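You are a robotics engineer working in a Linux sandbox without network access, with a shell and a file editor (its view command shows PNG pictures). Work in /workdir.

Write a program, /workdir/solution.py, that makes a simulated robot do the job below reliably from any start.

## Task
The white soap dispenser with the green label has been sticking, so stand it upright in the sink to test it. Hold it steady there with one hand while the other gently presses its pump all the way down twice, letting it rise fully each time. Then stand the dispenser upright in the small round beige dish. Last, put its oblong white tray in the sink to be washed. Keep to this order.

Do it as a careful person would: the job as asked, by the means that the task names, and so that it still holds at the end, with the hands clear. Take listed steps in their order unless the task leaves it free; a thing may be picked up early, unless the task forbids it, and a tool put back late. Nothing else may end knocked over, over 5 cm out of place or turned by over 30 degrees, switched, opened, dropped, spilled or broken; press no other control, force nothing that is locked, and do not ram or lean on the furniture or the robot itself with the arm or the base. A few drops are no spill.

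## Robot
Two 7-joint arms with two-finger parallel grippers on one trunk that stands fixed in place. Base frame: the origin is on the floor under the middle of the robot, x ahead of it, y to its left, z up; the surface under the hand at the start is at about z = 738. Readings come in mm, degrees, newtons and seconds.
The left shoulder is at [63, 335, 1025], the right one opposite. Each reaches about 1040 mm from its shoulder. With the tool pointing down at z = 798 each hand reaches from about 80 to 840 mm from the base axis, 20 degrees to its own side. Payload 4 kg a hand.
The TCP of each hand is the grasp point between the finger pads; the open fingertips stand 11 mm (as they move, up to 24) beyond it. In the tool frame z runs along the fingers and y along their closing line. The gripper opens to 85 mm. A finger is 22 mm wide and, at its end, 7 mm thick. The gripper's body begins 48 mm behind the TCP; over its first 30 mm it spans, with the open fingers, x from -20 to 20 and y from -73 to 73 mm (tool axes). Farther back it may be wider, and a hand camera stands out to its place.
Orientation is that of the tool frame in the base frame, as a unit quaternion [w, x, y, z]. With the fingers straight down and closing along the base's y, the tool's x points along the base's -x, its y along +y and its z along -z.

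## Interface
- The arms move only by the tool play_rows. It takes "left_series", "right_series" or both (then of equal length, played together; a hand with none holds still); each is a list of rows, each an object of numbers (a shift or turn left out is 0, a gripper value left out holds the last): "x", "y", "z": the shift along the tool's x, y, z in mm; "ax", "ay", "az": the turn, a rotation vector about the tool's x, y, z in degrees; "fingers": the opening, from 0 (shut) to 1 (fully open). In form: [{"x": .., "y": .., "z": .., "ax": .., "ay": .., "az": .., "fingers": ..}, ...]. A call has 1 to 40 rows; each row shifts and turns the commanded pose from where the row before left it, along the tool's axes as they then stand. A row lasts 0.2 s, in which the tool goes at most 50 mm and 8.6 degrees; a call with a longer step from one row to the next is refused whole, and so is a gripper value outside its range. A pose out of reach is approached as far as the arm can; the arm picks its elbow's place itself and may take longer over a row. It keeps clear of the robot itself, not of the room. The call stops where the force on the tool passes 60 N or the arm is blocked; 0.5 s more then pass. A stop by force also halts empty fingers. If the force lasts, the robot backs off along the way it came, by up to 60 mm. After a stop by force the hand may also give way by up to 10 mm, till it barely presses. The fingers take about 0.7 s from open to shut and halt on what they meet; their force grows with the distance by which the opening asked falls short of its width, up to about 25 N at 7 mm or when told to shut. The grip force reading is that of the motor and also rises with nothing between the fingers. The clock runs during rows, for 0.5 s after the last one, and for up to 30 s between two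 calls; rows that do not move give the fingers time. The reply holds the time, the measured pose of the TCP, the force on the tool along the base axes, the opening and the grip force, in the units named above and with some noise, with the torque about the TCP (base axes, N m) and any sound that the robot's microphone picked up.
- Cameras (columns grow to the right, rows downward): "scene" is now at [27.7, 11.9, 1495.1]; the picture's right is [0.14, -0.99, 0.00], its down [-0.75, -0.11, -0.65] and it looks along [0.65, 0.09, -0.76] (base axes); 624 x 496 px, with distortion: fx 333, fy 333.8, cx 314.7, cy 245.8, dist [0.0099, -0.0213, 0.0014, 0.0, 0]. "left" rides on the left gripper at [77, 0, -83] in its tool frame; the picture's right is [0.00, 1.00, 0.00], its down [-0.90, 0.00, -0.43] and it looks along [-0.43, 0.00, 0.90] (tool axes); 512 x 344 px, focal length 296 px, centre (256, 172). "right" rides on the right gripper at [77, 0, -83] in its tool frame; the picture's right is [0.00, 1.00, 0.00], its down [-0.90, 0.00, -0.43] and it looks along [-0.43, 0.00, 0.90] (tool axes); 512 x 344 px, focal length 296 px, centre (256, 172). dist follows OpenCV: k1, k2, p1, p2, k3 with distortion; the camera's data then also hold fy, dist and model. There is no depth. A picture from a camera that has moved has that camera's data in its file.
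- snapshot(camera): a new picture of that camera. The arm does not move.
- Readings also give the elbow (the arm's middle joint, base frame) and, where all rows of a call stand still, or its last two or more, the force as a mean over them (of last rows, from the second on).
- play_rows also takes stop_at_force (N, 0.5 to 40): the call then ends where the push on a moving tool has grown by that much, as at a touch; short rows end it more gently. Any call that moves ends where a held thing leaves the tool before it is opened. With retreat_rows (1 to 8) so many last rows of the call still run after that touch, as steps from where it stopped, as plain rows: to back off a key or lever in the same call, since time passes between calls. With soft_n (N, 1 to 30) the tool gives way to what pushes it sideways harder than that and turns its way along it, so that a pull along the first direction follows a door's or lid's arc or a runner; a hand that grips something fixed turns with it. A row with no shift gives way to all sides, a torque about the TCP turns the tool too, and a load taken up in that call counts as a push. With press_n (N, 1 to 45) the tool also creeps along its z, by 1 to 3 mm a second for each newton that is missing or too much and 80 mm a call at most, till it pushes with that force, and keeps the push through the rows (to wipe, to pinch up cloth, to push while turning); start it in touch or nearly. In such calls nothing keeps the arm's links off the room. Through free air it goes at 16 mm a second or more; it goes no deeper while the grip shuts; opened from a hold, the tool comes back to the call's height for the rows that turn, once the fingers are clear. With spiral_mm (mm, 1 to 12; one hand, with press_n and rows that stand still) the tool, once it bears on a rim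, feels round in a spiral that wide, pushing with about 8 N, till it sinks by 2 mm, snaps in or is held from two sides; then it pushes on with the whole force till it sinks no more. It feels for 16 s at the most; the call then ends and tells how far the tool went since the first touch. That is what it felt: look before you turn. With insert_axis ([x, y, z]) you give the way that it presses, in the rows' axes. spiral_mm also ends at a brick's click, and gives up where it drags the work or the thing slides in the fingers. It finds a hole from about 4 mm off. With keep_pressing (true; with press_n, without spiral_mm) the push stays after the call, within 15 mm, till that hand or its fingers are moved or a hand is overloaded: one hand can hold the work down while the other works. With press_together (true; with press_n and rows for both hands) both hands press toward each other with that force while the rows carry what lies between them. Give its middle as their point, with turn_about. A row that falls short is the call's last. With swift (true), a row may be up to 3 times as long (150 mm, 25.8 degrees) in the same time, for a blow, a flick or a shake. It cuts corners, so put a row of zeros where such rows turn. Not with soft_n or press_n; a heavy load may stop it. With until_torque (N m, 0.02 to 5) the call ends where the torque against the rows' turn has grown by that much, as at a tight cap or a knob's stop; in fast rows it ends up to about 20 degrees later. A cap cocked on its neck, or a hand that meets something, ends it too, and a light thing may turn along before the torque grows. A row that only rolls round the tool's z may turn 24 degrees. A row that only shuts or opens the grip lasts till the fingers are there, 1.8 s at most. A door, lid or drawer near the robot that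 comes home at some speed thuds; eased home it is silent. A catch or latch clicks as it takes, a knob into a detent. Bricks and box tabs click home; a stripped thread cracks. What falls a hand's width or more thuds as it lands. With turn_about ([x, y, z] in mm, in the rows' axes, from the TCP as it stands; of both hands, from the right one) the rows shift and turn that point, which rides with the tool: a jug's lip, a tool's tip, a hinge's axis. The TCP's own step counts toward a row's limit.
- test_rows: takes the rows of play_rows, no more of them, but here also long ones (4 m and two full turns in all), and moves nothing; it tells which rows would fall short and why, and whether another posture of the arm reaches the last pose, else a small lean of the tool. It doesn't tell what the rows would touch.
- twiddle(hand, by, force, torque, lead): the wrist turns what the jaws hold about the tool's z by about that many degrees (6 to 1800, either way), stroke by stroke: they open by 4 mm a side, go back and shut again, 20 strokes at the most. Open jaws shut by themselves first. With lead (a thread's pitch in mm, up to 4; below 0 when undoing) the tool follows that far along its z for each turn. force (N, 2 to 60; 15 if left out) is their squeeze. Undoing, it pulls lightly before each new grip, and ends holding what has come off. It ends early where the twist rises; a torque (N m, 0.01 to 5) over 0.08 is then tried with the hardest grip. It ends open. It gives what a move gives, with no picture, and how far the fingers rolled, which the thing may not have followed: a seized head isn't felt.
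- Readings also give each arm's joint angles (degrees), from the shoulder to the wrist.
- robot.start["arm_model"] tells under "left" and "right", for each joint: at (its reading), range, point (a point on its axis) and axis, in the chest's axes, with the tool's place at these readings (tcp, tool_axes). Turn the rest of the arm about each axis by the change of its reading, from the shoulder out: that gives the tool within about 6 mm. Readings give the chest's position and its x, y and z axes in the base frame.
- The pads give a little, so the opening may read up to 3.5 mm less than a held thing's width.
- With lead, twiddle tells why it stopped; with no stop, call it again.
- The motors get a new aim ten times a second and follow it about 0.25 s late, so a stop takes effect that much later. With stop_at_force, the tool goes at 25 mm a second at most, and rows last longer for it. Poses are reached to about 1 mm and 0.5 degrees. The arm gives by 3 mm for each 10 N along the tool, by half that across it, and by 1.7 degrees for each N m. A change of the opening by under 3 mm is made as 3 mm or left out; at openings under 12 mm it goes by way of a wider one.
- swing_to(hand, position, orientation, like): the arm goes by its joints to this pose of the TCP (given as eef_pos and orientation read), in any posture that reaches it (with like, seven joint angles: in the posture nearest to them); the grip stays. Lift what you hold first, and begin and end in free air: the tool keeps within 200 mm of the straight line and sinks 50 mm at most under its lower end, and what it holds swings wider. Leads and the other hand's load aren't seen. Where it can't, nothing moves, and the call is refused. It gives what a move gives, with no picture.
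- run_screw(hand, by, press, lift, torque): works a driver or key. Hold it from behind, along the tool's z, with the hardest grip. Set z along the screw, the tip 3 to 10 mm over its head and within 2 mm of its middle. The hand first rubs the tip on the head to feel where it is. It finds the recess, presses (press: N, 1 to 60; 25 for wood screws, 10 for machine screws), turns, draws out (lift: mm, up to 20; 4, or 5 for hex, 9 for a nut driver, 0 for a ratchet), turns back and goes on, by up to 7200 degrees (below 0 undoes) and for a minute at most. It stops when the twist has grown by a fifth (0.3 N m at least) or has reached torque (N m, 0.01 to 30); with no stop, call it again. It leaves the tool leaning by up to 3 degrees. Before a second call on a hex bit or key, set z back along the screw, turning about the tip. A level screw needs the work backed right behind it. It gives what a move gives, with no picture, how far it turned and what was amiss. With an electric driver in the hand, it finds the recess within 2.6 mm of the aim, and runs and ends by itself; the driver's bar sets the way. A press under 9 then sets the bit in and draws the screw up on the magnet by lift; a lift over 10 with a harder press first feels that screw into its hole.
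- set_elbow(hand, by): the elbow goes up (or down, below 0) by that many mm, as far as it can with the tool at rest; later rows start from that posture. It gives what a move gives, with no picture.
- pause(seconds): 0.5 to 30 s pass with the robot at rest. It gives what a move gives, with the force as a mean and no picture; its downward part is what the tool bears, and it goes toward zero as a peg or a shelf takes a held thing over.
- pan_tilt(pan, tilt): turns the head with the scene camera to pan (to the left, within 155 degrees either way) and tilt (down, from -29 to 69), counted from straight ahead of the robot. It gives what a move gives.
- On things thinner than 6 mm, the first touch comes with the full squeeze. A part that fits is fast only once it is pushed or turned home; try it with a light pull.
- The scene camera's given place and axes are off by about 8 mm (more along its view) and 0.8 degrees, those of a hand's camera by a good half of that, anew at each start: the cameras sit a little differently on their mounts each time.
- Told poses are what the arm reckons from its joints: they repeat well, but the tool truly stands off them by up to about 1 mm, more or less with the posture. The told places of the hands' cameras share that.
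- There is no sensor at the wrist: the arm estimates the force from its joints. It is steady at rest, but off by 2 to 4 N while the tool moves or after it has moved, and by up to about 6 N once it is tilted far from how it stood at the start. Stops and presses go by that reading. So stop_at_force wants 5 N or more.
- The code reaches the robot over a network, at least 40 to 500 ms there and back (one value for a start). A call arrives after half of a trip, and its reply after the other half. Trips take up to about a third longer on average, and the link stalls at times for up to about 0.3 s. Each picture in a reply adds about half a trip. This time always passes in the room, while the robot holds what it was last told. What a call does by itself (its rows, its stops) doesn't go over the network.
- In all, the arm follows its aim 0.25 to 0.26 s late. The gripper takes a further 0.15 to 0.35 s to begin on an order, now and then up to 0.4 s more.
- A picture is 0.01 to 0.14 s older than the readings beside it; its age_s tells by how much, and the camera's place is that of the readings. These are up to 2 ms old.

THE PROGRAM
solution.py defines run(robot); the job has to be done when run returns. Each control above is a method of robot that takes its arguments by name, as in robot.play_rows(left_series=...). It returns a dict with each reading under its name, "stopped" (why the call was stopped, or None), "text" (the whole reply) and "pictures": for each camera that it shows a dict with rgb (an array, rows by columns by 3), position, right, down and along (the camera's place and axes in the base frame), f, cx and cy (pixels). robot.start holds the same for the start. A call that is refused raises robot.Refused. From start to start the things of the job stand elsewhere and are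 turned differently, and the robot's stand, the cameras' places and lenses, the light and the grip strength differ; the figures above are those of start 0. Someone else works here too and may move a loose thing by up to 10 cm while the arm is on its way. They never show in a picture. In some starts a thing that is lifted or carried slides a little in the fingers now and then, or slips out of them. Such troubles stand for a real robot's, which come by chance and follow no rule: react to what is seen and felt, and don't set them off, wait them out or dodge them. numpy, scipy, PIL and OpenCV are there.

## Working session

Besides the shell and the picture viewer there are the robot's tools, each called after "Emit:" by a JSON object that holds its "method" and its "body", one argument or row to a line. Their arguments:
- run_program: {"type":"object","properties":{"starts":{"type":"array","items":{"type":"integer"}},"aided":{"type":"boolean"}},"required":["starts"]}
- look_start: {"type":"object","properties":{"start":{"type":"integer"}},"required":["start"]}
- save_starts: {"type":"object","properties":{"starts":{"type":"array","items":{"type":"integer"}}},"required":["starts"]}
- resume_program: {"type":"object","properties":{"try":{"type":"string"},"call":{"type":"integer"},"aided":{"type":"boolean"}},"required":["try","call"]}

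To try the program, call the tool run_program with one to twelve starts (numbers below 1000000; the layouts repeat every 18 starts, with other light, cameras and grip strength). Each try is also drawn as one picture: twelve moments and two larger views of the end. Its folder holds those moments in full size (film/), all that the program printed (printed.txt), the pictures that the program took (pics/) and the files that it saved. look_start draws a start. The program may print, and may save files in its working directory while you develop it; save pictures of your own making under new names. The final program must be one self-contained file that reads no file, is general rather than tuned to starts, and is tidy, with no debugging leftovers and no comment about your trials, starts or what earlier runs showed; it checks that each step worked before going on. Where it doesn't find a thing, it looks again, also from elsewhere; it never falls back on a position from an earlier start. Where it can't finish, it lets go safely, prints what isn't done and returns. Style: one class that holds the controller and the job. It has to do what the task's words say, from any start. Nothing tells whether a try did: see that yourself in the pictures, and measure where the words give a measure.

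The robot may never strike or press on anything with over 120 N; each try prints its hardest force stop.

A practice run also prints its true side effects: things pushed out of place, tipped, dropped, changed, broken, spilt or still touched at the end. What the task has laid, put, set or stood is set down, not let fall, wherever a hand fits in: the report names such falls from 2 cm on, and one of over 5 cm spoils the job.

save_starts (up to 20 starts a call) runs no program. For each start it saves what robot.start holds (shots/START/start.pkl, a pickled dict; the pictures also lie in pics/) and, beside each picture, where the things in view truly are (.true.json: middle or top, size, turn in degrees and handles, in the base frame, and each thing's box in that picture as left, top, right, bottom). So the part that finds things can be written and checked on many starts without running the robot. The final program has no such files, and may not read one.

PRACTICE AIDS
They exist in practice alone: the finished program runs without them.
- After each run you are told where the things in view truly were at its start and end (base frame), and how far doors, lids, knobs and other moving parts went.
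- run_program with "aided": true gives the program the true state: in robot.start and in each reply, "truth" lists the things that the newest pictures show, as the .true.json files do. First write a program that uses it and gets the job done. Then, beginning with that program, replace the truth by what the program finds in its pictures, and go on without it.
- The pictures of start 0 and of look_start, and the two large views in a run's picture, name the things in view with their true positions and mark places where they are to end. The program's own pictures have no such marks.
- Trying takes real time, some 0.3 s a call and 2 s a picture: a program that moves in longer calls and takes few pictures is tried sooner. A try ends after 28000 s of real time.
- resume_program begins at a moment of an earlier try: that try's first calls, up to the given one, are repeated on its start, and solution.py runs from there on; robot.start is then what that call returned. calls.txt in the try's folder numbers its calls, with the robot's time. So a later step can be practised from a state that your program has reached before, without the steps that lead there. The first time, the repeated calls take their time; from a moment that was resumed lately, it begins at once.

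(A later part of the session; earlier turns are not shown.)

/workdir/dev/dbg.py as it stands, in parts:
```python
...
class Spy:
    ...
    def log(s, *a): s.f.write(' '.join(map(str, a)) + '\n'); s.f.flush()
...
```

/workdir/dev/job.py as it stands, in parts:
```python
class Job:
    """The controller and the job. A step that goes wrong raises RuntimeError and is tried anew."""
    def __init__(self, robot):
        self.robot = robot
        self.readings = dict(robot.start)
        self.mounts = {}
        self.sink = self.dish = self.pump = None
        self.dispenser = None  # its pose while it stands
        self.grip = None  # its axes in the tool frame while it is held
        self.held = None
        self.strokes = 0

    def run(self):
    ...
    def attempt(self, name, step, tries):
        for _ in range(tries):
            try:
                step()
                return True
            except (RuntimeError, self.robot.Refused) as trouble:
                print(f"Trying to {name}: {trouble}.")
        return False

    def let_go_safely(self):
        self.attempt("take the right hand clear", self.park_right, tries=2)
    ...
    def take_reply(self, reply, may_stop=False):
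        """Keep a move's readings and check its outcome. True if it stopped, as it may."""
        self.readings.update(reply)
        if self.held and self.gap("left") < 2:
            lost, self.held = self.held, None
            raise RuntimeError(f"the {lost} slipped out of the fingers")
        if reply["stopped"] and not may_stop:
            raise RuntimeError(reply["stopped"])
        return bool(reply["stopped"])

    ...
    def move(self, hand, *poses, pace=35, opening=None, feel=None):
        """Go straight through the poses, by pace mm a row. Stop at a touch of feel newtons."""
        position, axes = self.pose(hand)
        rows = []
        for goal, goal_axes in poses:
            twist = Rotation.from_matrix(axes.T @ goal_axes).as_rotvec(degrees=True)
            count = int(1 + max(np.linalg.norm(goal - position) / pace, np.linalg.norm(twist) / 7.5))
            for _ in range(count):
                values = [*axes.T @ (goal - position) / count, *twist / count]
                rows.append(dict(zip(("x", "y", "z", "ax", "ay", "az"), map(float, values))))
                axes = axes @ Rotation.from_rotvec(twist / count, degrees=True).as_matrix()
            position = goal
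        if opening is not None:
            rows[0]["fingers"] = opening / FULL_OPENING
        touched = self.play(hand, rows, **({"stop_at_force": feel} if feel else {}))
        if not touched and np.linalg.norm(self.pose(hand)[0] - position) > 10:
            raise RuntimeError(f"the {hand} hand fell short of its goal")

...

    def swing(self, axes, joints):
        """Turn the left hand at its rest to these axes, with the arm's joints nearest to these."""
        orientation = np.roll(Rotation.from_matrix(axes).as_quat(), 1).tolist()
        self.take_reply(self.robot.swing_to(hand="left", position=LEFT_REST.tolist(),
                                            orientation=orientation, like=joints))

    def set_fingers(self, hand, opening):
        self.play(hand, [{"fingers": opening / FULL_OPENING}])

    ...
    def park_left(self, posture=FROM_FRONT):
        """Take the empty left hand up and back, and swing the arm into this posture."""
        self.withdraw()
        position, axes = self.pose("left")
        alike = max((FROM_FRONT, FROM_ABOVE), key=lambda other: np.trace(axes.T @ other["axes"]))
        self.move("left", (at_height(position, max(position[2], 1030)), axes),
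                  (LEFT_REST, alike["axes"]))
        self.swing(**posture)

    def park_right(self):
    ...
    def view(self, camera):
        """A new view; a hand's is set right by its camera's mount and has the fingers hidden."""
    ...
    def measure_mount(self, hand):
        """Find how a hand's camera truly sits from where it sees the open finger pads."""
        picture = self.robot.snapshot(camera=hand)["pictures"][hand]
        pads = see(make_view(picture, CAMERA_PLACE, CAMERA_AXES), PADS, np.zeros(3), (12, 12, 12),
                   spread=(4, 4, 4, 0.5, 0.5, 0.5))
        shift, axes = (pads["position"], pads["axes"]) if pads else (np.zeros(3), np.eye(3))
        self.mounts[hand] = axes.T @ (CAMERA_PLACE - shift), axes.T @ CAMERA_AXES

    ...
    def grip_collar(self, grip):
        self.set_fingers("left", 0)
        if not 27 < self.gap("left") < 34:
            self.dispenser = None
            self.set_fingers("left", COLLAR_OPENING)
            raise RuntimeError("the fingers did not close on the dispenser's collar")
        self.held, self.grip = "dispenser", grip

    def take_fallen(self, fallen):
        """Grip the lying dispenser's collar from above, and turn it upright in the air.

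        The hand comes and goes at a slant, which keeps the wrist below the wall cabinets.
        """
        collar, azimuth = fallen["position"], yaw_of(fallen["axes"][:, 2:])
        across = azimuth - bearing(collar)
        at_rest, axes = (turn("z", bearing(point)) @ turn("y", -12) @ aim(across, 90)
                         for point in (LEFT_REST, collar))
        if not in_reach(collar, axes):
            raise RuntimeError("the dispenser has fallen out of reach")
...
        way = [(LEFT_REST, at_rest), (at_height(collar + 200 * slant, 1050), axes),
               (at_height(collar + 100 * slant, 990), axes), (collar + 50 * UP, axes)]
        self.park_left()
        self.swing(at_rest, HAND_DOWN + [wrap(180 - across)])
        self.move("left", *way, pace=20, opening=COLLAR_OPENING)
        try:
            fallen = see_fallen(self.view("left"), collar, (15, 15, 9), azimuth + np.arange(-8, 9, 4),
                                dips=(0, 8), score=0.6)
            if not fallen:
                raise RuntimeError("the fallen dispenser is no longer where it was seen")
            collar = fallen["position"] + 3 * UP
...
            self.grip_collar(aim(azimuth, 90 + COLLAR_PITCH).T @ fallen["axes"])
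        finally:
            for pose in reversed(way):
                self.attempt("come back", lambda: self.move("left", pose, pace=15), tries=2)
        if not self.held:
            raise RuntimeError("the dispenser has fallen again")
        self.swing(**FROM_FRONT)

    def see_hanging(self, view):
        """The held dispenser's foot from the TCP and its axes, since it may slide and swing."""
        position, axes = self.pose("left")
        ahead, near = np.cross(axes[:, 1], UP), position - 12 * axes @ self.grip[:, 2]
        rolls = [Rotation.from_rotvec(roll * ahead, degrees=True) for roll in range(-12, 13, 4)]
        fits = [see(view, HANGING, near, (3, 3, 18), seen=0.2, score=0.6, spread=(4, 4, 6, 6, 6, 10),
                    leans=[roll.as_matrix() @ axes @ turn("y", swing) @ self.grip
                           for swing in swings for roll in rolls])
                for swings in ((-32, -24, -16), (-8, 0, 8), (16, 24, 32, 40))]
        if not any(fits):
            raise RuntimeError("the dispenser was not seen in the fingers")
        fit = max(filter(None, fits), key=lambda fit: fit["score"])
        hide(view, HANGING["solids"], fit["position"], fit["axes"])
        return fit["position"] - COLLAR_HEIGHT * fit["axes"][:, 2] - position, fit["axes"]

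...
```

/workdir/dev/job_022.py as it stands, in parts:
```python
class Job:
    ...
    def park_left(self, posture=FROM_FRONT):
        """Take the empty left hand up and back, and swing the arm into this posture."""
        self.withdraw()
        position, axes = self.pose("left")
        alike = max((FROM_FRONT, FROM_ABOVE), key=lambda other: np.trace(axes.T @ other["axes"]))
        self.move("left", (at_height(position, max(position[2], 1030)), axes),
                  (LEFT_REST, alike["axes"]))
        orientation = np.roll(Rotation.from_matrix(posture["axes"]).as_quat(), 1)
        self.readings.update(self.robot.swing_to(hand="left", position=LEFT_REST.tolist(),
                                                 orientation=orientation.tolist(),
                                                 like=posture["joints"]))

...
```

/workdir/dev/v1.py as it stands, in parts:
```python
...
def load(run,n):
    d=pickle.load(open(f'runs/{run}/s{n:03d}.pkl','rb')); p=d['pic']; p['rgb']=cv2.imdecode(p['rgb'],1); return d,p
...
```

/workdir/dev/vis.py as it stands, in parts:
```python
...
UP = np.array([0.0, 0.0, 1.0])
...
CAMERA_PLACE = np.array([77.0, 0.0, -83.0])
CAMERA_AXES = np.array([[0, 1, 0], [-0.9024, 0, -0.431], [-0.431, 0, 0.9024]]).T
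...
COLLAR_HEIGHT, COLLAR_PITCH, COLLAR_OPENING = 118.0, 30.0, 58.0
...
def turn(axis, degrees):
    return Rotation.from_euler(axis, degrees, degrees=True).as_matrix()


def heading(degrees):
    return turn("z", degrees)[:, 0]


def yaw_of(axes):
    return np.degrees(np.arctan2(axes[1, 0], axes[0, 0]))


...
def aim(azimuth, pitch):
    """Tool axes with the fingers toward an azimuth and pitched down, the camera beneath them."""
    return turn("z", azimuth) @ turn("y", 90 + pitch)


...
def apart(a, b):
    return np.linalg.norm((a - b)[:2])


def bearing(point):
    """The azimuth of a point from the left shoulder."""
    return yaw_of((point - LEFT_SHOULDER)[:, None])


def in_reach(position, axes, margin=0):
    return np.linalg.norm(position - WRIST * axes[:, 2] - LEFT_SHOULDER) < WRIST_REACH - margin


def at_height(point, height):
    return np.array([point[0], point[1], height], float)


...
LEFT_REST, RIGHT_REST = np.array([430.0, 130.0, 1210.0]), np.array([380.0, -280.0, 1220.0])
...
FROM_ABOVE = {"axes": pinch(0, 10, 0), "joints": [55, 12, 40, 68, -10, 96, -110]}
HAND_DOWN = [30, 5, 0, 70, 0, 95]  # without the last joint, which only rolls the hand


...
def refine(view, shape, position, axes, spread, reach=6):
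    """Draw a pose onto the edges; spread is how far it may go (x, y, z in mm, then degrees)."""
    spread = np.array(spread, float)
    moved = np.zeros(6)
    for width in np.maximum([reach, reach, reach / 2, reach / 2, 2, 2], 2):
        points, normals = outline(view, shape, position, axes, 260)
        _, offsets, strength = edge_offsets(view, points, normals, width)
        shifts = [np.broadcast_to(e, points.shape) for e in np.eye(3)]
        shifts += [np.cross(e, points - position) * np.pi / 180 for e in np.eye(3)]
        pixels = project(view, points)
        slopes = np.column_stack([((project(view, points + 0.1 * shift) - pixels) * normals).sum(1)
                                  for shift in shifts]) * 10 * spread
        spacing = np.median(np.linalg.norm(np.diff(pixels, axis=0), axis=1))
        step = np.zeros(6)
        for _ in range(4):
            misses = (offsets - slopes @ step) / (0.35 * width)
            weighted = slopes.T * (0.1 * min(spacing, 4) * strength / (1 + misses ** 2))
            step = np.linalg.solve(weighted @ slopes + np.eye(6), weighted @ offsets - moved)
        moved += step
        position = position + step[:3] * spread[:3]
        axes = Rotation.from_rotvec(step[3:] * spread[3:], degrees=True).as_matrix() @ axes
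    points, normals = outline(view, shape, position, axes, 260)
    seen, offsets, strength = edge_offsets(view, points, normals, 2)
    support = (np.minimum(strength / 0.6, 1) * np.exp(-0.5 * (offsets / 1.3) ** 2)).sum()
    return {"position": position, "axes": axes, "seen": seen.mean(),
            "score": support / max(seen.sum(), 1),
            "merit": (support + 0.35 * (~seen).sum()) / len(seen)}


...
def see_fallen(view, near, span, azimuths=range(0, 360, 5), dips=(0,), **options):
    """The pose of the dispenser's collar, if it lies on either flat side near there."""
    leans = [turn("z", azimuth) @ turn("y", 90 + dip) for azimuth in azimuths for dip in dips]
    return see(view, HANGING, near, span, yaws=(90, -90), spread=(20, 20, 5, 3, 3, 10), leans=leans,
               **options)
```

```bash
cd /workdir; sed -n '/^10[5-9] /,/^146 /p' runs/027_start19/log.txt | cut -c1-165 | grep -v "snap left" | grep -v "SEE disp.*tilt 90" | head -44
```

```text
105 play l 8 158.8 [510.4, -1.7, 1098.8] F [-1.1, -0.8, 0.2] gap 58.9 q [35, 33, -6, 52, 7, 91, 140]  
107 play l 6 170.2 [550.3, 70.3, 1060.3] F [-1.9, -1.5, 0.7] gap 58.9 q [25, 24, -8, 75, 10, 67, 154]  
109 play l 14 183.7 [441.3, 207.4, 1220.4] F [-0.6, -1.1, -0.4] gap 58.9 q [33, 14, 6, 60, 14, 108, 86]  
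   SEE hang 110 [478.0, 432.9, 939.6] tilt 91 yaw -2 score 0.97 seen 1.00 ERR [-1.8, 1.0, 1.1] yaw -0 tilt 90 slid -230
111 play l 11 199.4 [429.1, 129.4, 1210.9] F [-2.7, -1.4, 0.5] gap 58.9 q [37, -2, -5, 86, 20, 74, 136]  
112 swin l 0 200.4 [429.4, 129.7, 1209.8] F [-3.0, -1.3, 0.8] gap 58.9 q [37, -2, -5, 86, 20, 74, 136]  
113 swin l 0 202.7 [430.3, 130.4, 1210.2] F [-2.5, -0.5, 0.7] gap 58.9 q [30, 7, 2, 70, 0, 91, 107]  
114 play l 23 207.9 [478.6, 432.0, 987.9] F [-1.4, -1.9, -0.1] gap 58.9 q [-1, 12, 16, 106, -5, 51, 111]  
   SEE hang 115 [479.3, 432.9, 938.7] tilt 91 yaw -2 score 0.93 seen 0.61 ERR [-0.5, 0.9, 0.2] yaw -0 tilt 90 slid -1
116 play l 13 211.8 [480.1, 432.4, 941.1] F [0.0, -1.7, 0.7] gap 58.9 q [-2, 16, 15, 111, -7, 42, 114]  
117 play l 1 213.3 [479.6, 432.4, 942.4] F [-1.8, -1.9, 3.2] gap 30.5 q [-2, 16, 15, 111, -8, 42, 114]  
118 play l 4 215.4 [479.5, 432.4, 989.6] F [-0.7, -0.7, -1.3] gap 30.8 q [-1, 12, 16, 106, -4, 51, 110]  
119 play l 7 215.9 [478.3, 429.6, 988.5] F [-1.4, -0.1, -0.2] gap 0.0 q [0, 12, 16, 106, -4, 51, 110]  1 (left hand): the held thing left the tool; the comman 
##### Trying to come back: the dispenser slipped out of the fingers.
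120 play l 7 218.7 [462.5, 333.8, 990.0] F [-1.1, -0.5, -0.8] gap 0.0 q [11, 8, 11, 110, 1, 50, 91]  
121 play l 8 220.9 [447.0, 235.9, 1050.4] F [-1.4, 0.4, -0.5] gap 0.0 q [22, 6, 4, 101, 7, 63, 71]  
122 play l 13 224.1 [428.6, 129.6, 1209.5] F [-2.7, -0.7, -0.7] gap 0.0 q [26, 7, -3, 71, 0, 90, 106]  
##### Trying to stand the dispenser in the dish: the dispenser has fallen again.
123 play l 8 226.3 [430.2, 130.3, 1210.0] F [-3.0, -1.4, -0.2] gap 0.0 q [32, -2, -10, 86, 20, 74, 137]  
124 swin l 0 227.2 [430.3, 130.5, 1209.9] F [-2.9, -1.3, -0.2] gap 0.0 q [31, -2, -10, 86, 20, 74, 137]  
125 play l 8 229.6 [512.1, -1.2, 1099.7] F [-2.2, -1.4, 1.3] gap 0.0 q [34, 33, -8, 52, 8, 91, 139]  
127 play l 6 246.3 [550.3, 69.1, 1060.0] F [-1.6, -1.8, 1.3] gap 0.0 q [25, 24, -10, 75, 11, 67, 153]  
129 play l 14 265.4 [440.7, 208.6, 1220.9] F [-1.8, -0.9, 0.0] gap 0.0 q [34, 14, 7, 60, 14, 108, 87]  
   SEE hang 130 [489.3, 442.2, 940.0] tilt 90 yaw -1 score 0.98 seen 0.75 ERR [-1.6, 1.2, 0.7] yaw -0 tilt 90 slid -233
131 play l 11 286.1 [430.0, 129.9, 1210.3] F [-2.7, -1.2, -0.1] gap 0.0 q [39, -2, -4, 86, 20, 74, 136]  
132 swin l 0 287.1 [430.1, 130.1, 1210.3] F [-2.5, -1.3, -0.1] gap 0.0 q [39, -2, -4, 86, 20, 74, 136]  
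133 swin l 0 289.4 [430.2, 130.6, 1210.4] F [-0.8, -1.8, 0.3] gap 0.0 q [31, 7, 4, 70, -1, 91, 107]  
134 play l 23 294.7 [489.4, 441.6, 988.5] F [-1.8, -1.8, 0.1] gap 58.9 q [-1, 14, 17, 103, -7, 52, 112]  
   SEE hang 135 [490.6, 441.9, 938.4] tilt 90 yaw -1 score 0.94 seen 0.61 ERR [-0.4, 0.9, -0.2] yaw -0 tilt 90 slid -1
136 play l 13 298.6 [491.1, 441.4, 940.9] F [-0.4, -1.6, 1.1] gap 58.9 q [-2, 17, 16, 109, -8, 42, 113]  
137 play l 1 300.1 [491.3, 441.9, 942.4] F [-2.2, -1.2, 2.9] gap 30.5 q [-2, 17, 16, 108, -8, 43, 113]  
138 play l 4 301.5 [488.8, 441.9, 988.7] F [-1.7, -2.4, -2.3] gap 30.5 q [-1, 14, 17, 104, -5, 51, 111]  
139 play l 7 303.5 [472.0, 348.8, 993.8] F [-0.5, 8.5, 4.3] gap 30.5 q [10, 9, 12, 108, 0, 51, 93]  
140 play l 8 305.7 [451.5, 240.4, 1047.2] F [-2.8, 0.2, -4.2] gap 30.0 q [22, 6, 6, 101, 6, 63, 72]  
141 play l 14 309.1 [430.2, 129.6, 1209.1] F [-1.9, -1.4, -2.0] gap 30.0 q [26, 7, -3, 70, 0, 91, 105]  
142 swin l 0 311.4 [430.3, 130.1, 1209.5] F [-2.6, -2.2, -3.6] gap 30.0 q [32, -2, -10, 86, 20, 74, 136]  
143 play l 24 316.8 [636.8, -60.0, 911.6] F [-4.0, -2.4, -3.6] gap 30.0 q [53, 45, 6, 100, 108, 37, 37]  
   SEE hang 144 [638.5, -59.9, 906.4] tilt 10 yaw -96 score 0.77 seen 0.39 ERR [4.5, 0.6, 2.2] yaw -11 tilt 9 slid 5
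   SEE hang 144 [638.4, -59.8, 905.8] tilt 8 yaw -87 score 0.82 seen 0.41 ERR [2.2, 1.1, 1.3] yaw -2 tilt 9 slid 6
145 play l 3 319.8 [618.9, -60.8, 911.7] F [-3.6, -4.2, -4.2] gap 30.0 q [56, 44, 6, 102, 108, 38, 36]  
146 play l 20 324.2 [619.0, -60.7, 865.5] F [-5.9, -3.0, -0.7] gap 30.0 q [55, 50, 5, 102, 114, 41, 28]  19 (left hand): the force on the tool changed by as muc 
```

```bash
cd /workdir; python3 - <<'E'
s=open('dev/job.py').read()
def rep(a,b):
    global s
    assert s.count(a)==1,(s.count(a),a); s=s.replace(a,b)
a=s.index('    def take_fallen(self, fallen):'); b=s.index('    def see_hanging(self, view):')
s=s[:a]+'''    def take_fallen(self, fallen):
        """Grip the lying dispenser's collar from above, and lift it to the hand's rest.

        The hand rolls at its rest, the way that its last joint allows, and goes down at a slant,
        which keeps the wrist off the wall cabinets and the sink's sides.
        """
        collar, azimuth = fallen["position"], yaw_of(fallen["axes"][:, 2:])
        slant = (LEFT_REST - collar) / max(apart(LEFT_REST, collar), 200)
        roll = np.clip((azimuth - bearing(collar)) % 360, 10, 350)
        axes = spin(12 * np.cross(UP, slant)) @ aim(bearing(collar) + roll, 90)
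        if not in_reach(collar, axes):
            raise RuntimeError("the dispenser has fallen out of reach")
        way = [(LEFT_REST, aim(bearing(LEFT_REST) + part, 90)) for part in np.linspace(30, roll, 4)]
        way += [(at_height(collar + back * slant, height), axes)
                for back, height in ((200, 1050), (100, 990), (0, collar[2] + 50))]
        self.park_left()
        self.move("left", *way, pace=20, opening=COLLAR_OPENING)
        try:
            fallen = see_fallen(self.view("left"), collar, (15, 15, 9),
                                azimuth + np.arange(-8, 9, 4), dips=(0, 8), score=0.6)
            if not fallen:
                raise RuntimeError("the fallen dispenser is no longer where it was seen")
            collar = fallen["position"] + 2 * UP
            self.move("left", (collar + 40 * UP, axes), (collar, axes), pace=4, feel=15)
            self.grip_collar(aim(azimuth, 90 + COLLAR_PITCH).T @ fallen["axes"])
        finally:
            for pose in reversed(way):
                self.attempt("come back", lambda: self.move("left", pose, pace=15), tries=2)
        if not self.held:
            raise RuntimeError("the dispenser has fallen again")

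'''+s[b:]
a=s.index('    def swing(self, axes, joints):'); b=s.index('    def set_fingers')
s=s[:a]+s[b:]
rep('''        self.swing(**posture)
''','''        orientation = np.roll(Rotation.from_matrix(posture["axes"]).as_quat(), 1)
        self.take_reply(self.robot.swing_to(hand="left", position=LEFT_REST.tolist(),
                                            orientation=orientation.tolist(), like=posture["joints"]))
''')
rep('''        rolls = [Rotation.from_rotvec(roll * ahead, degrees=True) for roll in range(-12, 13, 4)]
''','')
rep('''[roll.as_matrix() @ axes @ turn("y", swing) @ self.grip
                           for swing in swings for roll in rolls])''','''[spin(roll * ahead) @ axes @ turn("y", swing) @ self.grip
                           for swing in swings for roll in range(-12, 13, 4)])''')
rep('''axes @ Rotation.from_rotvec(twist / count, degrees=True).as_matrix()''','''axes @ spin(twist / count)''')
rep('''        self.strokes = 0
''','''        self.strokes = self.bumps = 0
''')
rep('''                print(f"Trying to {name}: {trouble}.")
''','''                print(f"Trying to {name}: {trouble}.")
            if self.bumps > 2:
                break
''')
rep('''        if reply["stopped"] and not may_stop:
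''','''        if reply["stopped"] and not may_stop:
            self.bumps += 1
''')
open('dev/job.py','w').write(s)
s=open('dev/vis.py').read()
rep('''HAND_DOWN = [30, 5, 0, 70, 0, 95]  # without the last joint, which only rolls the hand
''','')
rep('''def heading(degrees):''','''def spin(vector):
    return Rotation.from_rotvec(vector, degrees=True).as_matrix()


def heading(degrees):''')
rep('''Rotation.from_rotvec(step[3:] * spread[3:], degrees=True).as_matrix() @ axes''','''spin(step[3:] * spread[3:]) @ axes''')
open('dev/vis.py','w').write(s)
E
cat > dev/res_fallen.py <<'E'


def run(robot):
    global _spy
    _spy = Spy(robot)
    import builtins
    def say(*a): _spy.log('#####', *a); builtins.print(_spy.n, *a)
    globals()['print'] = say
    j = Job(_spy)
    j.readings.update(_spy.pause(seconds=0.5))
    j.set_fingers('left', 85)
    j.mounts = {h: (CAMERA_PLACE, CAMERA_AXES) for h in ('left', 'right')}
    j.measure_mount('left')
    j.view('scene')
    j.sink = {'position': np.array([(512 if _spy.T['kitchen sink']['top'][0] < 540 else 562) - 10, -160, 744.]), 'axes': np.eye(3)}
    j.dish = {'position': np.array([420, 450, 915.]), 'axes': np.eye(3)}
    j.grip = np.eye(3)
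    try: print(j.attempt('sink', j.find_dispenser, 3))
    finally: _pk.dump(_spy.pics, open('fits.pkl', 'wb'))
E
python3 - <<'E'
import pickle
d=pickle.load(open('/workdir/runs/027_start18/s003.pkl','rb')); print(d['truth'].get('kitchen sink'))
E
cat dev/vis.py dev/job.py dev/dbg.py dev/res_fallen.py > solution.py; python3 -c "import solution"; sed -n '84,88p' runs/027_start18/calls.txt
```

```text
{'name': 'kitchen sink', 'top': [512.0, -160.0, 738.0], 'size': [305.0, 680.0], 'yaw': 0.0}
84 125.8 s pause
85 127.3 s play_rows
86 128.9 s play_rows
87 130.7 s play_rows
88 132.9 s play_rows
```

Emit:
{"method": "resume_program", "body": {
  "try": "027_start18",
  "call": 85,
  "aided": true
}}

```text
start 18: the program ran to its end; ended at 315 s after 69 calls; force stops 0; side effects: sink soap was dropped, not set down; soap dispenser was let fall 23 cm into its place; picture: runs/028_start18/film.png
truly, at the start (base frame, mm): soap dispenser middle [750.0, 75.0, 991.0], turned -90.0 degrees; kitchen sink top [512.0, -160.0, 738.0], turned 0.0 degrees; soap dispenser pump middle [750.0, 85.0, 1081.0], slid to -0.0 (shut 0.0, open 13.0); spoon dish middle [421.0, 497.0, 929.0], turned -145.0 degrees; soap tray middle [750.0, 30.0, 928.0], turned 0.0 degrees; faucet spout middle [683.0, -289.0, 1228.0], turned to 60.0 degrees (shut 0.0, open 60.0)
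truly, at the end (base frame, mm): soap dispenser middle [588.0, -61.0, 807.0], turned -118.0 degrees; kitchen sink top [512.0, -160.0, 738.0], turned 0.0 degrees; soap dispenser pump middle [592.0, -52.0, 896.0], slid to -0.0 (shut 0.0, open 13.0); spoon dish middle [421.0, 497.0, 929.0], turned -145.0 degrees; soap tray middle [750.0, 30.0, 928.0], turned 0.0 degrees; faucet spout middle [683.0, -289.0, 1228.0], turned to 60.0 degrees (shut 0.0, open 60.0); sink stopper middle [750.0, 205.0, 933.0], turned 0.0 degrees; faucet lever middle [740.0, -283.0, 998.0], turned to 0.0 degrees (shut 0.0, open 45.0); left tip-out tray middle [247.0, 88.0, 747.0], turned to -0.0 degrees (shut 0.0, open 40.0)
truly, parts that move: soap dispenser pump slides from 0 (shut) to 13 (open) mm: -0 at the start, -0 to 13 on the way, -0 at the end; faucet spout turns from 0 (shut) to 60 (open) degrees: 60 at the start, 60 to 60 on the way, 60 at the end; faucet lever turns from 0 (shut) to 45 (open) degrees: 0 at the start, 0 to 0 on the way, 0 at the end; sink window left crank turns from 0 (shut) to 720 (open) degrees: 0 at the start, 0 to 0 on the way, 0 at the end; left tip-out tray turns from 0 (shut) to 40 (open) degrees: -0 at the start, -0 to -0 on the way, -0 at the end; right tip-out tray turns from 0 (shut) to 40 (open) degrees: -0 at the start, -0 to -0 on the way, -0 at the end
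40 Trying to sink: the dispenser is not standing where it was set down.
69 True
```

Emit:
{"method": "resume_program", "body": {
  "try": "027_start25",
  "call": 83,
  "aided": true
}}

```text
start 25: the program ran to its end; ended at 213 s after 34 calls; force stops 0; side effects: none; picture: runs/029_start25/film.png
truly, at the start (base frame, mm): soap dispenser middle [735.0, -32.0, 991.0], turned 90.0 degrees; kitchen sink top [512.0, -160.0, 738.0], turned 0.0 degrees; soap dispenser pump middle [735.0, -42.0, 1081.0], slid to -0.0 (shut 0.0, open 13.0); spoon dish middle [422.0, 324.0, 929.0], turned -77.0 degrees; soap tray middle [735.0, 13.0, 928.0], turned -180.0 degrees; faucet spout middle [683.0, -289.0, 1228.0], turned to 60.0 degrees (shut 0.0, open 60.0)
truly, at the end (base frame, mm): soap dispenser middle [580.0, -58.0, 807.0], turned 91.0 degrees; kitchen sink top [512.0, -160.0, 738.0], turned 0.0 degrees; soap dispenser pump middle [580.0, -68.0, 896.0], slid to -0.0 (shut 0.0, open 13.0); soap tray middle [735.0, 13.0, 928.0], turned -180.0 degrees; faucet spout middle [683.0, -289.0, 1228.0], turned to 60.0 degrees (shut 0.0, open 60.0); faucet lever middle [740.0, -283.0, 998.0], turned to 0.0 degrees (shut 0.0, open 45.0); left tip-out tray middle [247.0, 88.0, 747.0], turned to -0.0 degrees (shut 0.0, open 40.0); right tip-out tray middle [247.0, -346.0, 747.0], turned to -0.0 degrees (shut 0.0, open 40.0)
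truly, parts that move: soap dispenser pump slides from 0 (shut) to 13 (open) mm: -0 at the start, -0 to 13 on the way, -0 at the end; faucet spout turns from 0 (shut) to 60 (open) degrees: 60 at the start, 60 to 60 on the way, 60 at the end; faucet lever turns from 0 (shut) to 45 (open) degrees: 0 at the start, 0 to 0 on the way, 0 at the end; sink window left crank turns from 0 (shut) to 720 (open) degrees: 0 at the start, 0 to 0 on the way, 0 at the end; left tip-out tray turns from 0 (shut) to 40 (open) degrees: -0 at the start, -0 to -0 on the way, -0 at the end; right tip-out tray turns from 0 (shut) to 40 (open) degrees: -0 at the start, -0 to -0 on the way, -0 at the end
34 True
```

Emit:
{"method": "resume_program", "body": {
  "try": "026_start24",
  "call": 21,
  "aided": true
}}

```text
start 24: the program ran to its end; ended at 142 s after 38 calls; force stops 0; side effects: none; picture: runs/030_start24/film.png
truly, at the start (base frame, mm): soap dispenser middle [800.0, 75.0, 991.0], turned -90.0 degrees; kitchen sink top [562.0, -160.0, 738.0], turned 0.0 degrees; soap dispenser pump middle [800.0, 85.0, 1081.0], slid to -0.0 (shut 0.0, open 13.0); spoon dish middle [502.0, 617.0, 929.0], turned -103.0 degrees; soap tray middle [800.0, 30.0, 928.0], turned 0.0 degrees; faucet spout middle [733.0, -289.0, 1228.0], turned to 60.0 degrees (shut 0.0, open 60.0)
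truly, at the end (base frame, mm): soap dispenser middle [641.0, -61.0, 807.0], turned 76.0 degrees; kitchen sink top [562.0, -160.0, 738.0], turned 0.0 degrees; soap dispenser pump middle [639.0, -71.0, 896.0], slid to -0.0 (shut 0.0, open 13.0); spoon dish middle [502.0, 617.0, 929.0], turned -103.0 degrees; soap tray middle [809.0, 30.0, 928.0], turned 3.0 degrees; faucet lever middle [790.0, -283.0, 998.0], turned to 0.0 degrees (shut 0.0, open 45.0); sink stopper middle [800.0, 205.0, 933.0], turned 0.0 degrees; faucet spout middle [733.0, -289.0, 1228.0], turned to 60.0 degrees (shut 0.0, open 60.0); left tip-out tray middle [297.0, 88.0, 747.0], turned to -0.0 degrees (shut 0.0, open 40.0); right tip-out tray middle [297.0, -346.0, 747.0], turned to -0.0 degrees (shut 0.0, open 40.0)
truly, parts that move: soap dispenser pump slides from 0 (shut) to 13 (open) mm: -0 at the start, -0 to -0 on the way, -0 at the end; faucet spout turns from 0 (shut) to 60 (open) degrees: 60 at the start, 60 to 60 on the way, 60 at the end; faucet lever turns from 0 (shut) to 45 (open) degrees: 0 at the start, 0 to 0 on the way, 0 at the end; sink window left crank turns from 0 (shut) to 720 (open) degrees: 0 at the start, 0 to 0 on the way, 0 at the end; left tip-out tray turns from 0 (shut) to 40 (open) degrees: -0 at the start, -0 to -0 on the way, -0 at the end; right tip-out tray turns from 0 (shut) to 40 (open) degrees: -0 at the start, -0 to -0 on the way, -0 at the end
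38 True
```

Emit:
{"method": "resume_program", "body": {
  "try": "026_start25",
  "call": 21,
  "aided": true
}}

```text
start 25: the program ran to its end; ended at 119 s after 34 calls; force stops 0; side effects: none; picture: runs/031_start25/film.png
truly, at the start (base frame, mm): soap dispenser middle [735.0, -32.0, 991.0], turned 90.0 degrees; kitchen sink top [512.0, -160.0, 738.0], turned 0.0 degrees; soap dispenser pump middle [735.0, -42.0, 1081.0], slid to -0.0 (shut 0.0, open 13.0); spoon dish middle [422.0, 324.0, 929.0], turned -77.0 degrees; soap tray middle [735.0, 13.0, 928.0], turned -180.0 degrees; faucet spout middle [683.0, -289.0, 1228.0], turned to 60.0 degrees (shut 0.0, open 60.0)
truly, at the end (base frame, mm): soap dispenser middle [581.0, -57.0, 807.0], turned -125.0 degrees; kitchen sink top [512.0, -160.0, 738.0], turned 0.0 degrees; soap dispenser pump middle [586.0, -49.0, 896.0], slid to -0.0 (shut 0.0, open 13.0); spoon dish middle [422.0, 324.0, 929.0], turned -77.0 degrees; soap tray middle [735.0, 13.0, 928.0], turned -180.0 degrees; faucet spout middle [683.0, -289.0, 1228.0], turned to 60.0 degrees (shut 0.0, open 60.0); sink stopper middle [750.0, 205.0, 933.0], turned 0.0 degrees; faucet lever middle [740.0, -283.0, 998.0], turned to 0.0 degrees (shut 0.0, open 45.0); left tip-out tray middle [247.0, 88.0, 747.0], turned to -0.0 degrees (shut 0.0, open 40.0); right tip-out tray middle [247.0, -346.0, 747.0], turned to -0.0 degrees (shut 0.0, open 40.0)
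truly, parts that move: soap dispenser pump slides from 0 (shut) to 13 (open) mm: -0 at the start, -0 to -0 on the way, -0 at the end; faucet spout turns from 0 (shut) to 60 (open) degrees: 60 at the start, 60 to 60 on the way, 60 at the end; faucet lever turns from 0 (shut) to 45 (open) degrees: 0 at the start, 0 to 0 on the way, 0 at the end; sink window left crank turns from 0 (shut) to 720 (open) degrees: 0 at the start, 0 to 0 on the way, 0 at the end; left tip-out tray turns from 0 (shut) to 40 (open) degrees: -0 at the start, -0 to -0 on the way, -0 at the end; right tip-out tray turns from 0 (shut) to 40 (open) degrees: -0 at the start, -0 to -0 on the way, -0 at the end
34 True
```

Emit:
{"method": "resume_program", "body": {
  "try": "026_start26",
  "call": 21,
  "aided": true
}}

```text
start 26: the program ran to its end; ended at 125 s after 37 calls; force stops 0; side effects: sink soap was dropped, not set down; soap dispenser was let fall 17 cm into its place; picture: runs/032_start26/film.png
truly, at the start (base frame, mm): soap dispenser middle [790.0, -89.0, 991.0], turned 85.0 degrees; kitchen sink top [562.0, -160.0, 738.0], turned 0.0 degrees; soap dispenser pump middle [789.0, -99.0, 1081.0], slid to -0.0 (shut 0.0, open 13.0); spoon dish middle [371.0, 371.0, 929.0], turned -78.0 degrees; soap tray middle [794.0, -44.0, 928.0], turned 175.0 degrees; faucet spout middle [733.0, -289.0, 1228.0], turned to 60.0 degrees (shut 0.0, open 60.0)
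truly, at the end (base frame, mm): soap dispenser middle [639.0, -62.0, 807.0], turned -126.0 degrees; kitchen sink top [562.0, -160.0, 738.0], turned 0.0 degrees; soap dispenser pump middle [645.0, -54.0, 896.0], slid to -0.0 (shut 0.0, open 13.0); spoon dish middle [371.0, 371.0, 929.0], turned -78.0 degrees; soap tray middle [794.0, -44.0, 928.0], turned 175.0 degrees; sink stopper middle [800.0, 205.0, 933.0], turned 0.0 degrees; faucet lever middle [790.0, -283.0, 998.0], turned to 0.0 degrees (shut 0.0, open 45.0); faucet spout middle [733.0, -289.0, 1228.0], turned to 60.0 degrees (shut 0.0, open 60.0); left tip-out tray middle [297.0, 88.0, 747.0], turned to -0.0 degrees (shut 0.0, open 40.0); right tip-out tray middle [297.0, -346.0, 747.0], turned to -0.0 degrees (shut 0.0, open 40.0)
truly, parts that move: soap dispenser pump slides from 0 (shut) to 13 (open) mm: -0 at the start, -0 to -0 on the way, -0 at the end; faucet spout turns from 0 (shut) to 60 (open) degrees: 60 at the start, 60 to 60 on the way, 60 at the end; faucet lever turns from 0 (shut) to 45 (open) degrees: 0 at the start, 0 to 0 on the way, 0 at the end; sink window left crank turns from 0 (shut) to 720 (open) degrees: 0 at the start, 0 to 0 on the way, 0 at the end; left tip-out tray turns from 0 (shut) to 40 (open) degrees: -0 at the start, -0 to -0 on the way, -0 at the end; right tip-out tray turns from 0 (shut) to 40 (open) degrees: -0 at the start, -0 to -0 on the way, -0 at the end
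37 True
```

```bash
cd /workdir; echo == 32; sed -n '/^1[3-9] /,$p' runs/032_start26/log.txt | cut -c1-175 | grep -v "snap left" ; echo == 28; sed -n '/^2[89] /,/^48 /p' runs/028_start18/log.txt | cut -c1-175 | grep -v "snap left"
```

```text
== 32
13 play l 8 53.4 [511.4, 0.5, 1100.0] F [-1.2, 1.9, 2.4] gap 58.4 q [29, 33, -18, 52, 14, 92, 136]  
   SEE disp 14 [509.9, -107.0, 737.7] tilt 0 yaw 23 score 0.58 seen 1.00 ERR [11.9, 6.0, 2.7] yaw 116 tilt 90
   SEE hang 14 [446.7, -110.0, 763.2] tilt 91 yaw -93 score 0.91 seen 0.64 ERR [-1.3, 0.4, 1.9] yaw 0 tilt 90 slid -63
15 play l 7 67.1 [431.1, 130.5, 1210.1] F [-1.1, -0.6, 0.7] gap 58.4 q [23, -2, -18, 86, 19, 74, 137]  
16 swin l 0 68.5 [430.3, 130.6, 1210.3] F [-0.9, 0.3, 0.1] gap 58.4 q [23, -2, -18, 86, 19, 74, 137]  
17 play l 40 77.1 [433.1, 89.1, 1049.7] F [-2.2, 1.0, 2.7] gap 58.4 q [34, 14, 11, 91, -14, 70, -16]  
18 play l 17 81.2 [448.8, -110.6, 812.3] F [-2.1, 1.1, 2.8] gap 58.4 q [48, 45, 6, 86, -18, 41, -28]  
   SEE hang 19 [448.3, -110.4, 762.4] tilt 91 yaw -93 score 0.81 seen 0.65 ERR [0.2, -0.1, 1.2] yaw -0 tilt 90 slid -1
20 play l 13 85.3 [448.4, -109.3, 764.9] F [-1.5, 2.5, 2.3] gap 58.4 q [47, 50, 4, 87, -19, 36, -26]  
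21 play l 1 87.3 [448.6, -109.1, 765.4] F [-2.9, 1.5, 3.7] gap 30.4 q [46, 50, 4, 87, -20, 35, -26]  
22 play l 4 88.7 [446.3, -110.2, 812.6] F [0.1, 1.9, -2.0] gap 30.4 q [48, 45, 6, 86, -18, 42, -28]  
23 play l 14 92.2 [439.5, -10.4, 990.6] F [-1.8, 1.9, -2.5] gap 30.4 q [43, 24, 9, 87, -15, 62, -25]  
24 play l 8 94.5 [432.0, 88.9, 1049.9] F [-1.9, 0.5, -1.5] gap 30.4 q [34, 14, 11, 91, -14, 70, -16]  
25 play l 12 97.5 [429.5, 129.4, 1209.6] F [0.5, 0.5, -1.6] gap 30.4 q [38, 16, 15, 57, -4, 107, -42]  
26 play l 9 100.1 [430.5, 130.3, 1210.1] F [-1.5, -0.7, -1.4] gap 30.4 q [31, 16, 4, 56, -1, 107, 21]  
27 play l 9 102.7 [429.6, 130.3, 1210.0] F [-0.8, 1.2, -0.8] gap 30.4 q [25, 17, -5, 57, 1, 107, 85]  
28 play l 9 105.2 [430.7, 130.2, 1210.0] F [-1.0, 1.1, -0.8] gap 30.4 q [18, 18, -16, 56, 5, 107, 147]  
29 play l 24 111.1 [637.9, -61.1, 913.0] F [-2.2, 3.2, -1.9] gap 30.4 q [78, 58, 63, 110, 32, -36, 106]  
   SEE hang 30 [641.9, -63.0, 911.8] tilt 2 yaw 57 score 0.88 seen 0.35 ERR [0.5, -0.6, 0.8] yaw 3 tilt 1 slid 1
31 play l 1 114.0 [636.7, -60.0, 912.2] F [-2.3, 2.5, -2.0] gap 30.4 q [78, 58, 63, 111, 32, -36, 106]  
32 play l 22 118.9 [638.4, -60.6, 858.4] F [-3.6, 1.0, 0.7] gap 30.4 q [77, 67, 62, 111, 24, -41, 107]  21 (left hand): the force on the tool changed by as muc 
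33 play l 1 120.2 [638.4, -60.6, 858.4] F [-3.5, 0.9, 0.7] gap 41.6 q [77, 67, 62, 111, 24, -41, 107]  
34 play l 1 121.0 [638.2, -59.6, 856.4] F [-2.0, 0.9, 1.1] gap 41.6 q [77, 67, 62, 111, 24, -42, 107]  
35 play l 1 122.5 [638.1, -59.8, 856.2] F [-2.0, 0.9, 1.2] gap 57.6 q [77, 67, 62, 111, 24, -42, 107]  
36 play l 5 124.2 [603.0, -44.2, 878.3] F [0.2, -0.2, 0.7] gap 57.6 q [81, 63, 64, 118, 24, -44, 109]  
   SEE disp 37 [640.9, -62.6, 738.8] tilt 0 yaw 61 score 0.86 seen 0.75 ERR [1.9, -0.6, 0.8] yaw 7 tilt 0
##### True
== 28
28 play l 13 197.8 [430.3, 129.8, 1207.9] F [1.8, -0.1, -3.2] gap 30.4 q [25, 17, -5, 57, 1, 107, 150]  
29 play l 23 203.5 [587.3, -58.9, 911.0] F [2.7, -1.4, -5.3] gap 29.9 q [87, 60, 69, 118, 31, -39, 103]  
   SEE hang 30 [586.4, -59.3, 907.0] tilt 36 yaw 54 score 0.92 seen 0.33 ERR [-3.3, 0.5, -0.7] yaw -2 tilt 35 slid 4
31 play l 9 207.7 [648.5, -91.7, 910.9] F [2.4, -0.2, -5.6] gap 29.9 q [79, 61, 64, 104, 36, -32, 98]  
32 play l 23 209.7 [648.6, -92.0, 897.1] F [3.7, -0.7, -6.4] gap 29.9 q [79, 63, 65, 105, 34, -33, 99]  7 (left hand): the force on the tool changed by as much 
33 play l 19 213.5 [647.4, -91.6, 858.4] F [2.3, -1.1, -2.4] gap 29.9 q [79, 69, 64, 105, 28, -36, 100]  16 (left hand): the force on the tool changed by as muc 
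34 play l 6 214.8 [647.4, -91.6, 858.4] F [2.7, -1.0, -1.9] gap 29.9 q [79, 69, 64, 105, 28, -36, 100]  3 (left hand): the force on the tool changed by as much 
35 play l 18 219.0 [584.2, -62.7, 858.8] F [3.6, -1.3, -5.7] gap 29.9 q [86, 68, 67, 118, 23, -43, 103]  
36 play l 1 220.2 [584.4, -61.4, 858.9] F [3.3, -1.7, -4.0] gap 42.3 q [86, 68, 67, 118, 23, -43, 103]  
37 play l 1 220.9 [585.0, -57.8, 856.4] F [2.3, -1.7, -3.7] gap 42.3 q [86, 69, 67, 119, 23, -44, 103]  
38 play l 1 222.2 [585.0, -58.9, 856.4] F [2.4, -1.0, -3.4] gap 58.5 q [86, 69, 67, 119, 23, -44, 103]  
39 play l 5 223.7 [549.5, -41.1, 878.3] F [3.9, -0.7, -3.8] gap 58.5 q [90, 65, 69, 126, 24, -46, 105]  
   SEE disp 40 [564.1, -64.8, 733.8] tilt 0 yaw 79 score 0.32 seen 0.73 ERR [-25.9, 36.2, -1.2] yaw 42 tilt 90
##### Trying to sink: the dispenser is not standing where it was set down.
41 play l 1 225.1 [549.8, -41.1, 878.0] F [4.1, -0.6, -4.1] gap 58.5 q [90, 65, 69, 126, 24, -46, 105]  
42 play l 7 227.8 [494.8, -16.0, 933.6] F [4.5, -1.3, -5.1] gap 58.5 q [95, 46, 65, 135, 16, -38, 126]  
43 play l 10 230.8 [431.3, 130.4, 1210.2] F [3.6, -0.3, -2.0] gap 58.5 q [148, 10, 123, 88, 5, 71, 152]  
44 swin l 0 237.3 [429.7, 130.2, 1210.2] F [3.4, -0.2, -3.0] gap 58.5 q [35, -2, -7, 86, 20, 74, 136]  
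45 play l 7 239.3 [461.6, -0.3, 1099.0] F [2.4, 1.0, -0.1] gap 58.5 q [36, 27, -9, 63, 8, 88, 136]  
   SEE disp 46 [558.5, -82.0, 737.7] tilt 0 yaw 92 score 0.52 seen 1.00 ERR [-31.5, 19.0, 2.7] yaw 55 tilt 90
   SEE hang 46 [621.0, -140.3, 762.7] tilt 91 yaw 38 score 0.89 seen 1.00 ERR [0.5, 0.3, 1.3] yaw 1 tilt 90 slid -212
47 play l 6 250.6 [430.2, 131.0, 1210.7] F [2.2, -2.2, -2.0] gap 58.5 q [33, -2, -8, 86, 20, 74, 136]  
48 swin l 0 251.4 [429.4, 130.5, 1210.0] F [2.0, -1.8, -1.5] gap 58.5 q [34, -2, -8, 86, 20, 74, 136]  
```

```bash
cd /workdir; head -22 runs/032_start26/log.txt | cut -c1-175 | grep -v "snap left"; sed -n '17,40p' runs/032_start26/calls.txt | tr '\n' ';'; echo; sed -n '/^49 /,$p' runs/028_start18/log.txt | cut -c1-175 | grep -v "snap left" | tail -16; for r in 029_start25 030_start24 031_start25; do tail -9 runs/$r/log.txt | head -2 | cut -c1-150; done
```

```text
1 paus l 0 34.3 [646.7, -71.4, 1099.6] F [-2.0, 1.2, 0.2] gap 0.0 q [52, 30, 4, 85, 70, 38, 86]  
2 play l 1 36.2 [646.7, -71.4, 1099.6] F [-2.0, 1.2, 0.2] gap 85.2 q [52, 30, 4, 85, 70, 38, 86]  
   SEE pads 3 [-0.7, 0.2, -4.7] tilt 0 yaw 0 score 0.88 seen 0.88 
4 snap scene
5 play l 1 38.8 [646.7, -71.4, 1099.5] F [-2.0, 1.2, 0.2] gap 58.4 q [52, 30, 4, 85, 70, 38, 86]  
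6 play l 6 40.7 [586.5, -66.9, 1155.2] F [-0.4, 1.4, 0.1] gap 58.4 q [56, 22, 1, 87, 66, 46, 91]  
7 play l 9 43.3 [429.9, 131.0, 1210.6] F [-0.4, -0.5, 0.5] gap 58.4 q [40, -3, -2, 86, 20, 74, 136]  
8 swin l 0 44.5 [430.4, 129.5, 1209.5] F [-0.5, -0.5, 0.7] gap 58.4 q [40, -2, -2, 86, 21, 74, 136]  
9 play l 8 46.9 [581.7, 19.9, 1130.3] F [-1.5, 1.8, -0.1] gap 58.4 q [41, 18, -6, 86, 44, 50, 113]  
   SEE disp 10 [787.9, -188.1, 922.9] tilt 0 yaw 159 score 0.51 seen 1.00 ERR [289.9, -75.1, 187.9] yaw -108 tilt 90
11 play l 5 49.9 [581.1, 110.0, 1150.8] F [-3.4, 2.6, 1.6] gap 58.4 q [19, 8, -14, 96, 30, 37, 140]  
   SEE disp 12 [786.3, -186.9, 923.1] tilt 0 yaw -42 score 0.55 seen 1.00 ERR [288.3, -73.9, 188.1] yaw 51 tilt 90
13 play l 8 53.4 [511.4, 0.5, 1100.0] F [-1.2, 1.9, 2.4] gap 58.4 q [29, 33, -18, 52, 14, 92, 136]  
   SEE disp 14 [509.9, -107.0, 737.7] tilt 0 yaw 23 score 0.58 seen 1.00 ERR [11.9, 6.0, 2.7] yaw 116 tilt 90
   SEE hang 14 [446.7, -110.0, 763.2] tilt 91 yaw -93 score 0.91 seen 0.64 ERR [-1.3, 0.4, 1.9] yaw 0 tilt 90 slid -63
15 play l 7 67.1 [431.1, 130.5, 1210.1] F [-1.1, -0.6, 0.7] gap 58.4 q [23, -2, -18, 86, 19, 74, 137]  
16 swin l 0 68.5 [430.3, 130.6, 1210.3] F [-0.9, 0.3, 0.1] gap 58.4 q [23, -2, -18, 86, 19, 74, 137]  
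17 play l 40 77.1 [433.1, 89.1, 1049.7] F [-2.2, 1.0, 2.7] gap 58.4 q [34, 14, 11, 91, -14, 70, -16]  
17 23.9 s play_rows;18 24.1 s snapshot;19 28.7 s play_rows;20 30.9 s pause;21 33.1 s play_rows;22 34.3 s pause;23 36.2 s play_rows;24 36.3 s snapshot;25 36.9 s snapshot;26 38.8 s play_rows;27 40.7 s play_rows;28 43.3 s play_rows;29 44.5 s swing_to;30 46.9 s play_rows;31 47.0 s snapshot;32 49.9 s play_rows;33 50.0 s snapshot;34 53.4 s play_rows;35 53.5 s snapshot;36 67.1 s play_rows;37 68.5 s swing_to;38 77.1 s play_rows;39 81.2 s play_rows;40 81.4 s snapshot;
56 play l 8 283.1 [505.5, 23.0, 1050.1] F [0.7, 0.9, -5.9] gap 30.4 q [60, 28, 47, 78, -28, 74, -140]  
57 play l 14 286.5 [430.5, 130.4, 1209.7] F [0.7, -1.3, -4.3] gap 30.4 q [59, 20, 52, 58, -16, 109, -153]  
58 play l 15 290.2 [429.5, 129.6, 1210.0] F [1.7, -0.2, -3.5] gap 30.4 q [48, 17, 31, 58, -9, 107, -53]  
59 play l 15 293.8 [430.5, 129.8, 1209.5] F [1.3, -0.1, -2.8] gap 30.4 q [37, 16, 14, 57, -4, 107, 48]  
60 play l 15 297.5 [430.6, 130.4, 1210.2] F [0.6, -0.1, -3.5] gap 30.4 q [26, 17, -3, 56, 1, 107, 150]  
61 play l 23 303.2 [584.3, -60.2, 909.3] F [2.1, -0.6, -4.6] gap 30.4 q [86, 59, 68, 118, 30, -38, 104]  
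   SEE hang 62 [585.6, -61.7, 908.1] tilt 5 yaw 69 score 0.86 seen 0.39 ERR [-2.7, -0.1, 0.4] yaw 6 tilt 5 slid 1
   SEE hang 62 [586.9, -63.2, 907.6] tilt 15 yaw 27 score 0.70 seen 0.37 ERR [-7.0, 5.2, 1.4] yaw -36 tilt 5 slid 1
63 play l 2 305.4 [593.9, -63.6, 909.0] F [2.1, 0.5, -6.3] gap 30.4 q [85, 59, 67, 116, 31, -38, 104]  
64 play l 21 310.0 [593.7, -62.8, 858.8] F [3.1, -0.4, -2.5] gap 30.4 q [84, 67, 65, 117, 24, -42, 104]  20 (left hand): the force on the tool changed by as muc 
65 play l 1 311.2 [593.7, -62.8, 858.8] F [3.2, -0.4, -2.1] gap 42.3 q [84, 67, 65, 117, 24, -42, 104]  
66 play l 1 312.0 [593.1, -62.9, 855.8] F [2.7, 0.3, -2.5] gap 42.3 q [84, 68, 65, 117, 23, -43, 104]  
67 play l 1 313.2 [593.2, -62.9, 855.8] F [2.8, 0.2, -2.6] gap 58.5 q [84, 68, 65, 117, 23, -43, 104]  
68 play l 5 314.8 [557.9, -45.9, 878.7] F [3.5, -1.5, -5.1] gap 58.5 q [88, 64, 68, 124, 24, -44, 106]  
   SEE disp 69 [586.0, -60.8, 739.2] tilt 0 yaw 63 score 0.86 seen 0.75 ERR [-2.0, 0.2, 1.2] yaw 1 tilt 0
##### True
28 play l 20 204.6 [608.6, -63.6, 861.9] F [0.9, -0.1, -1.6] gap 30.4 q [61, 50, 13, 103, 114, 37, 23]  19 (left hand): the force on the tool changed 
29 play l 6 206.4 [587.8, -61.6, 861.0] F [0.7, 2.2, 2.9] gap 30.4 q [63, 50, 12, 106, 114, 40, 21]  
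32 play l 19 133.8 [612.7, -59.2, 867.6] F [0.4, 0.2, 1.2] gap 30.4 q [67, 51, 23, 104, 115, 30, 18]  18 (left hand): the force on the tool changed by
33 play l 6 135.7 [634.3, -60.9, 866.0] F [-1.1, 0.3, 3.6] gap 30.4 q [65, 52, 23, 101, 115, 28, 20]  
28 play l 20 111.4 [592.2, -63.6, 862.9] F [-0.9, 0.6, -0.4] gap 30.4 q [85, 67, 66, 117, 24, -42, 104]  19 (left hand): the force on the tool changed
29 play l 4 112.8 [580.4, -58.1, 862.6] F [3.7, -1.1, 4.2] gap 30.4 q [86, 68, 67, 120, 22, -44, 105]  
```

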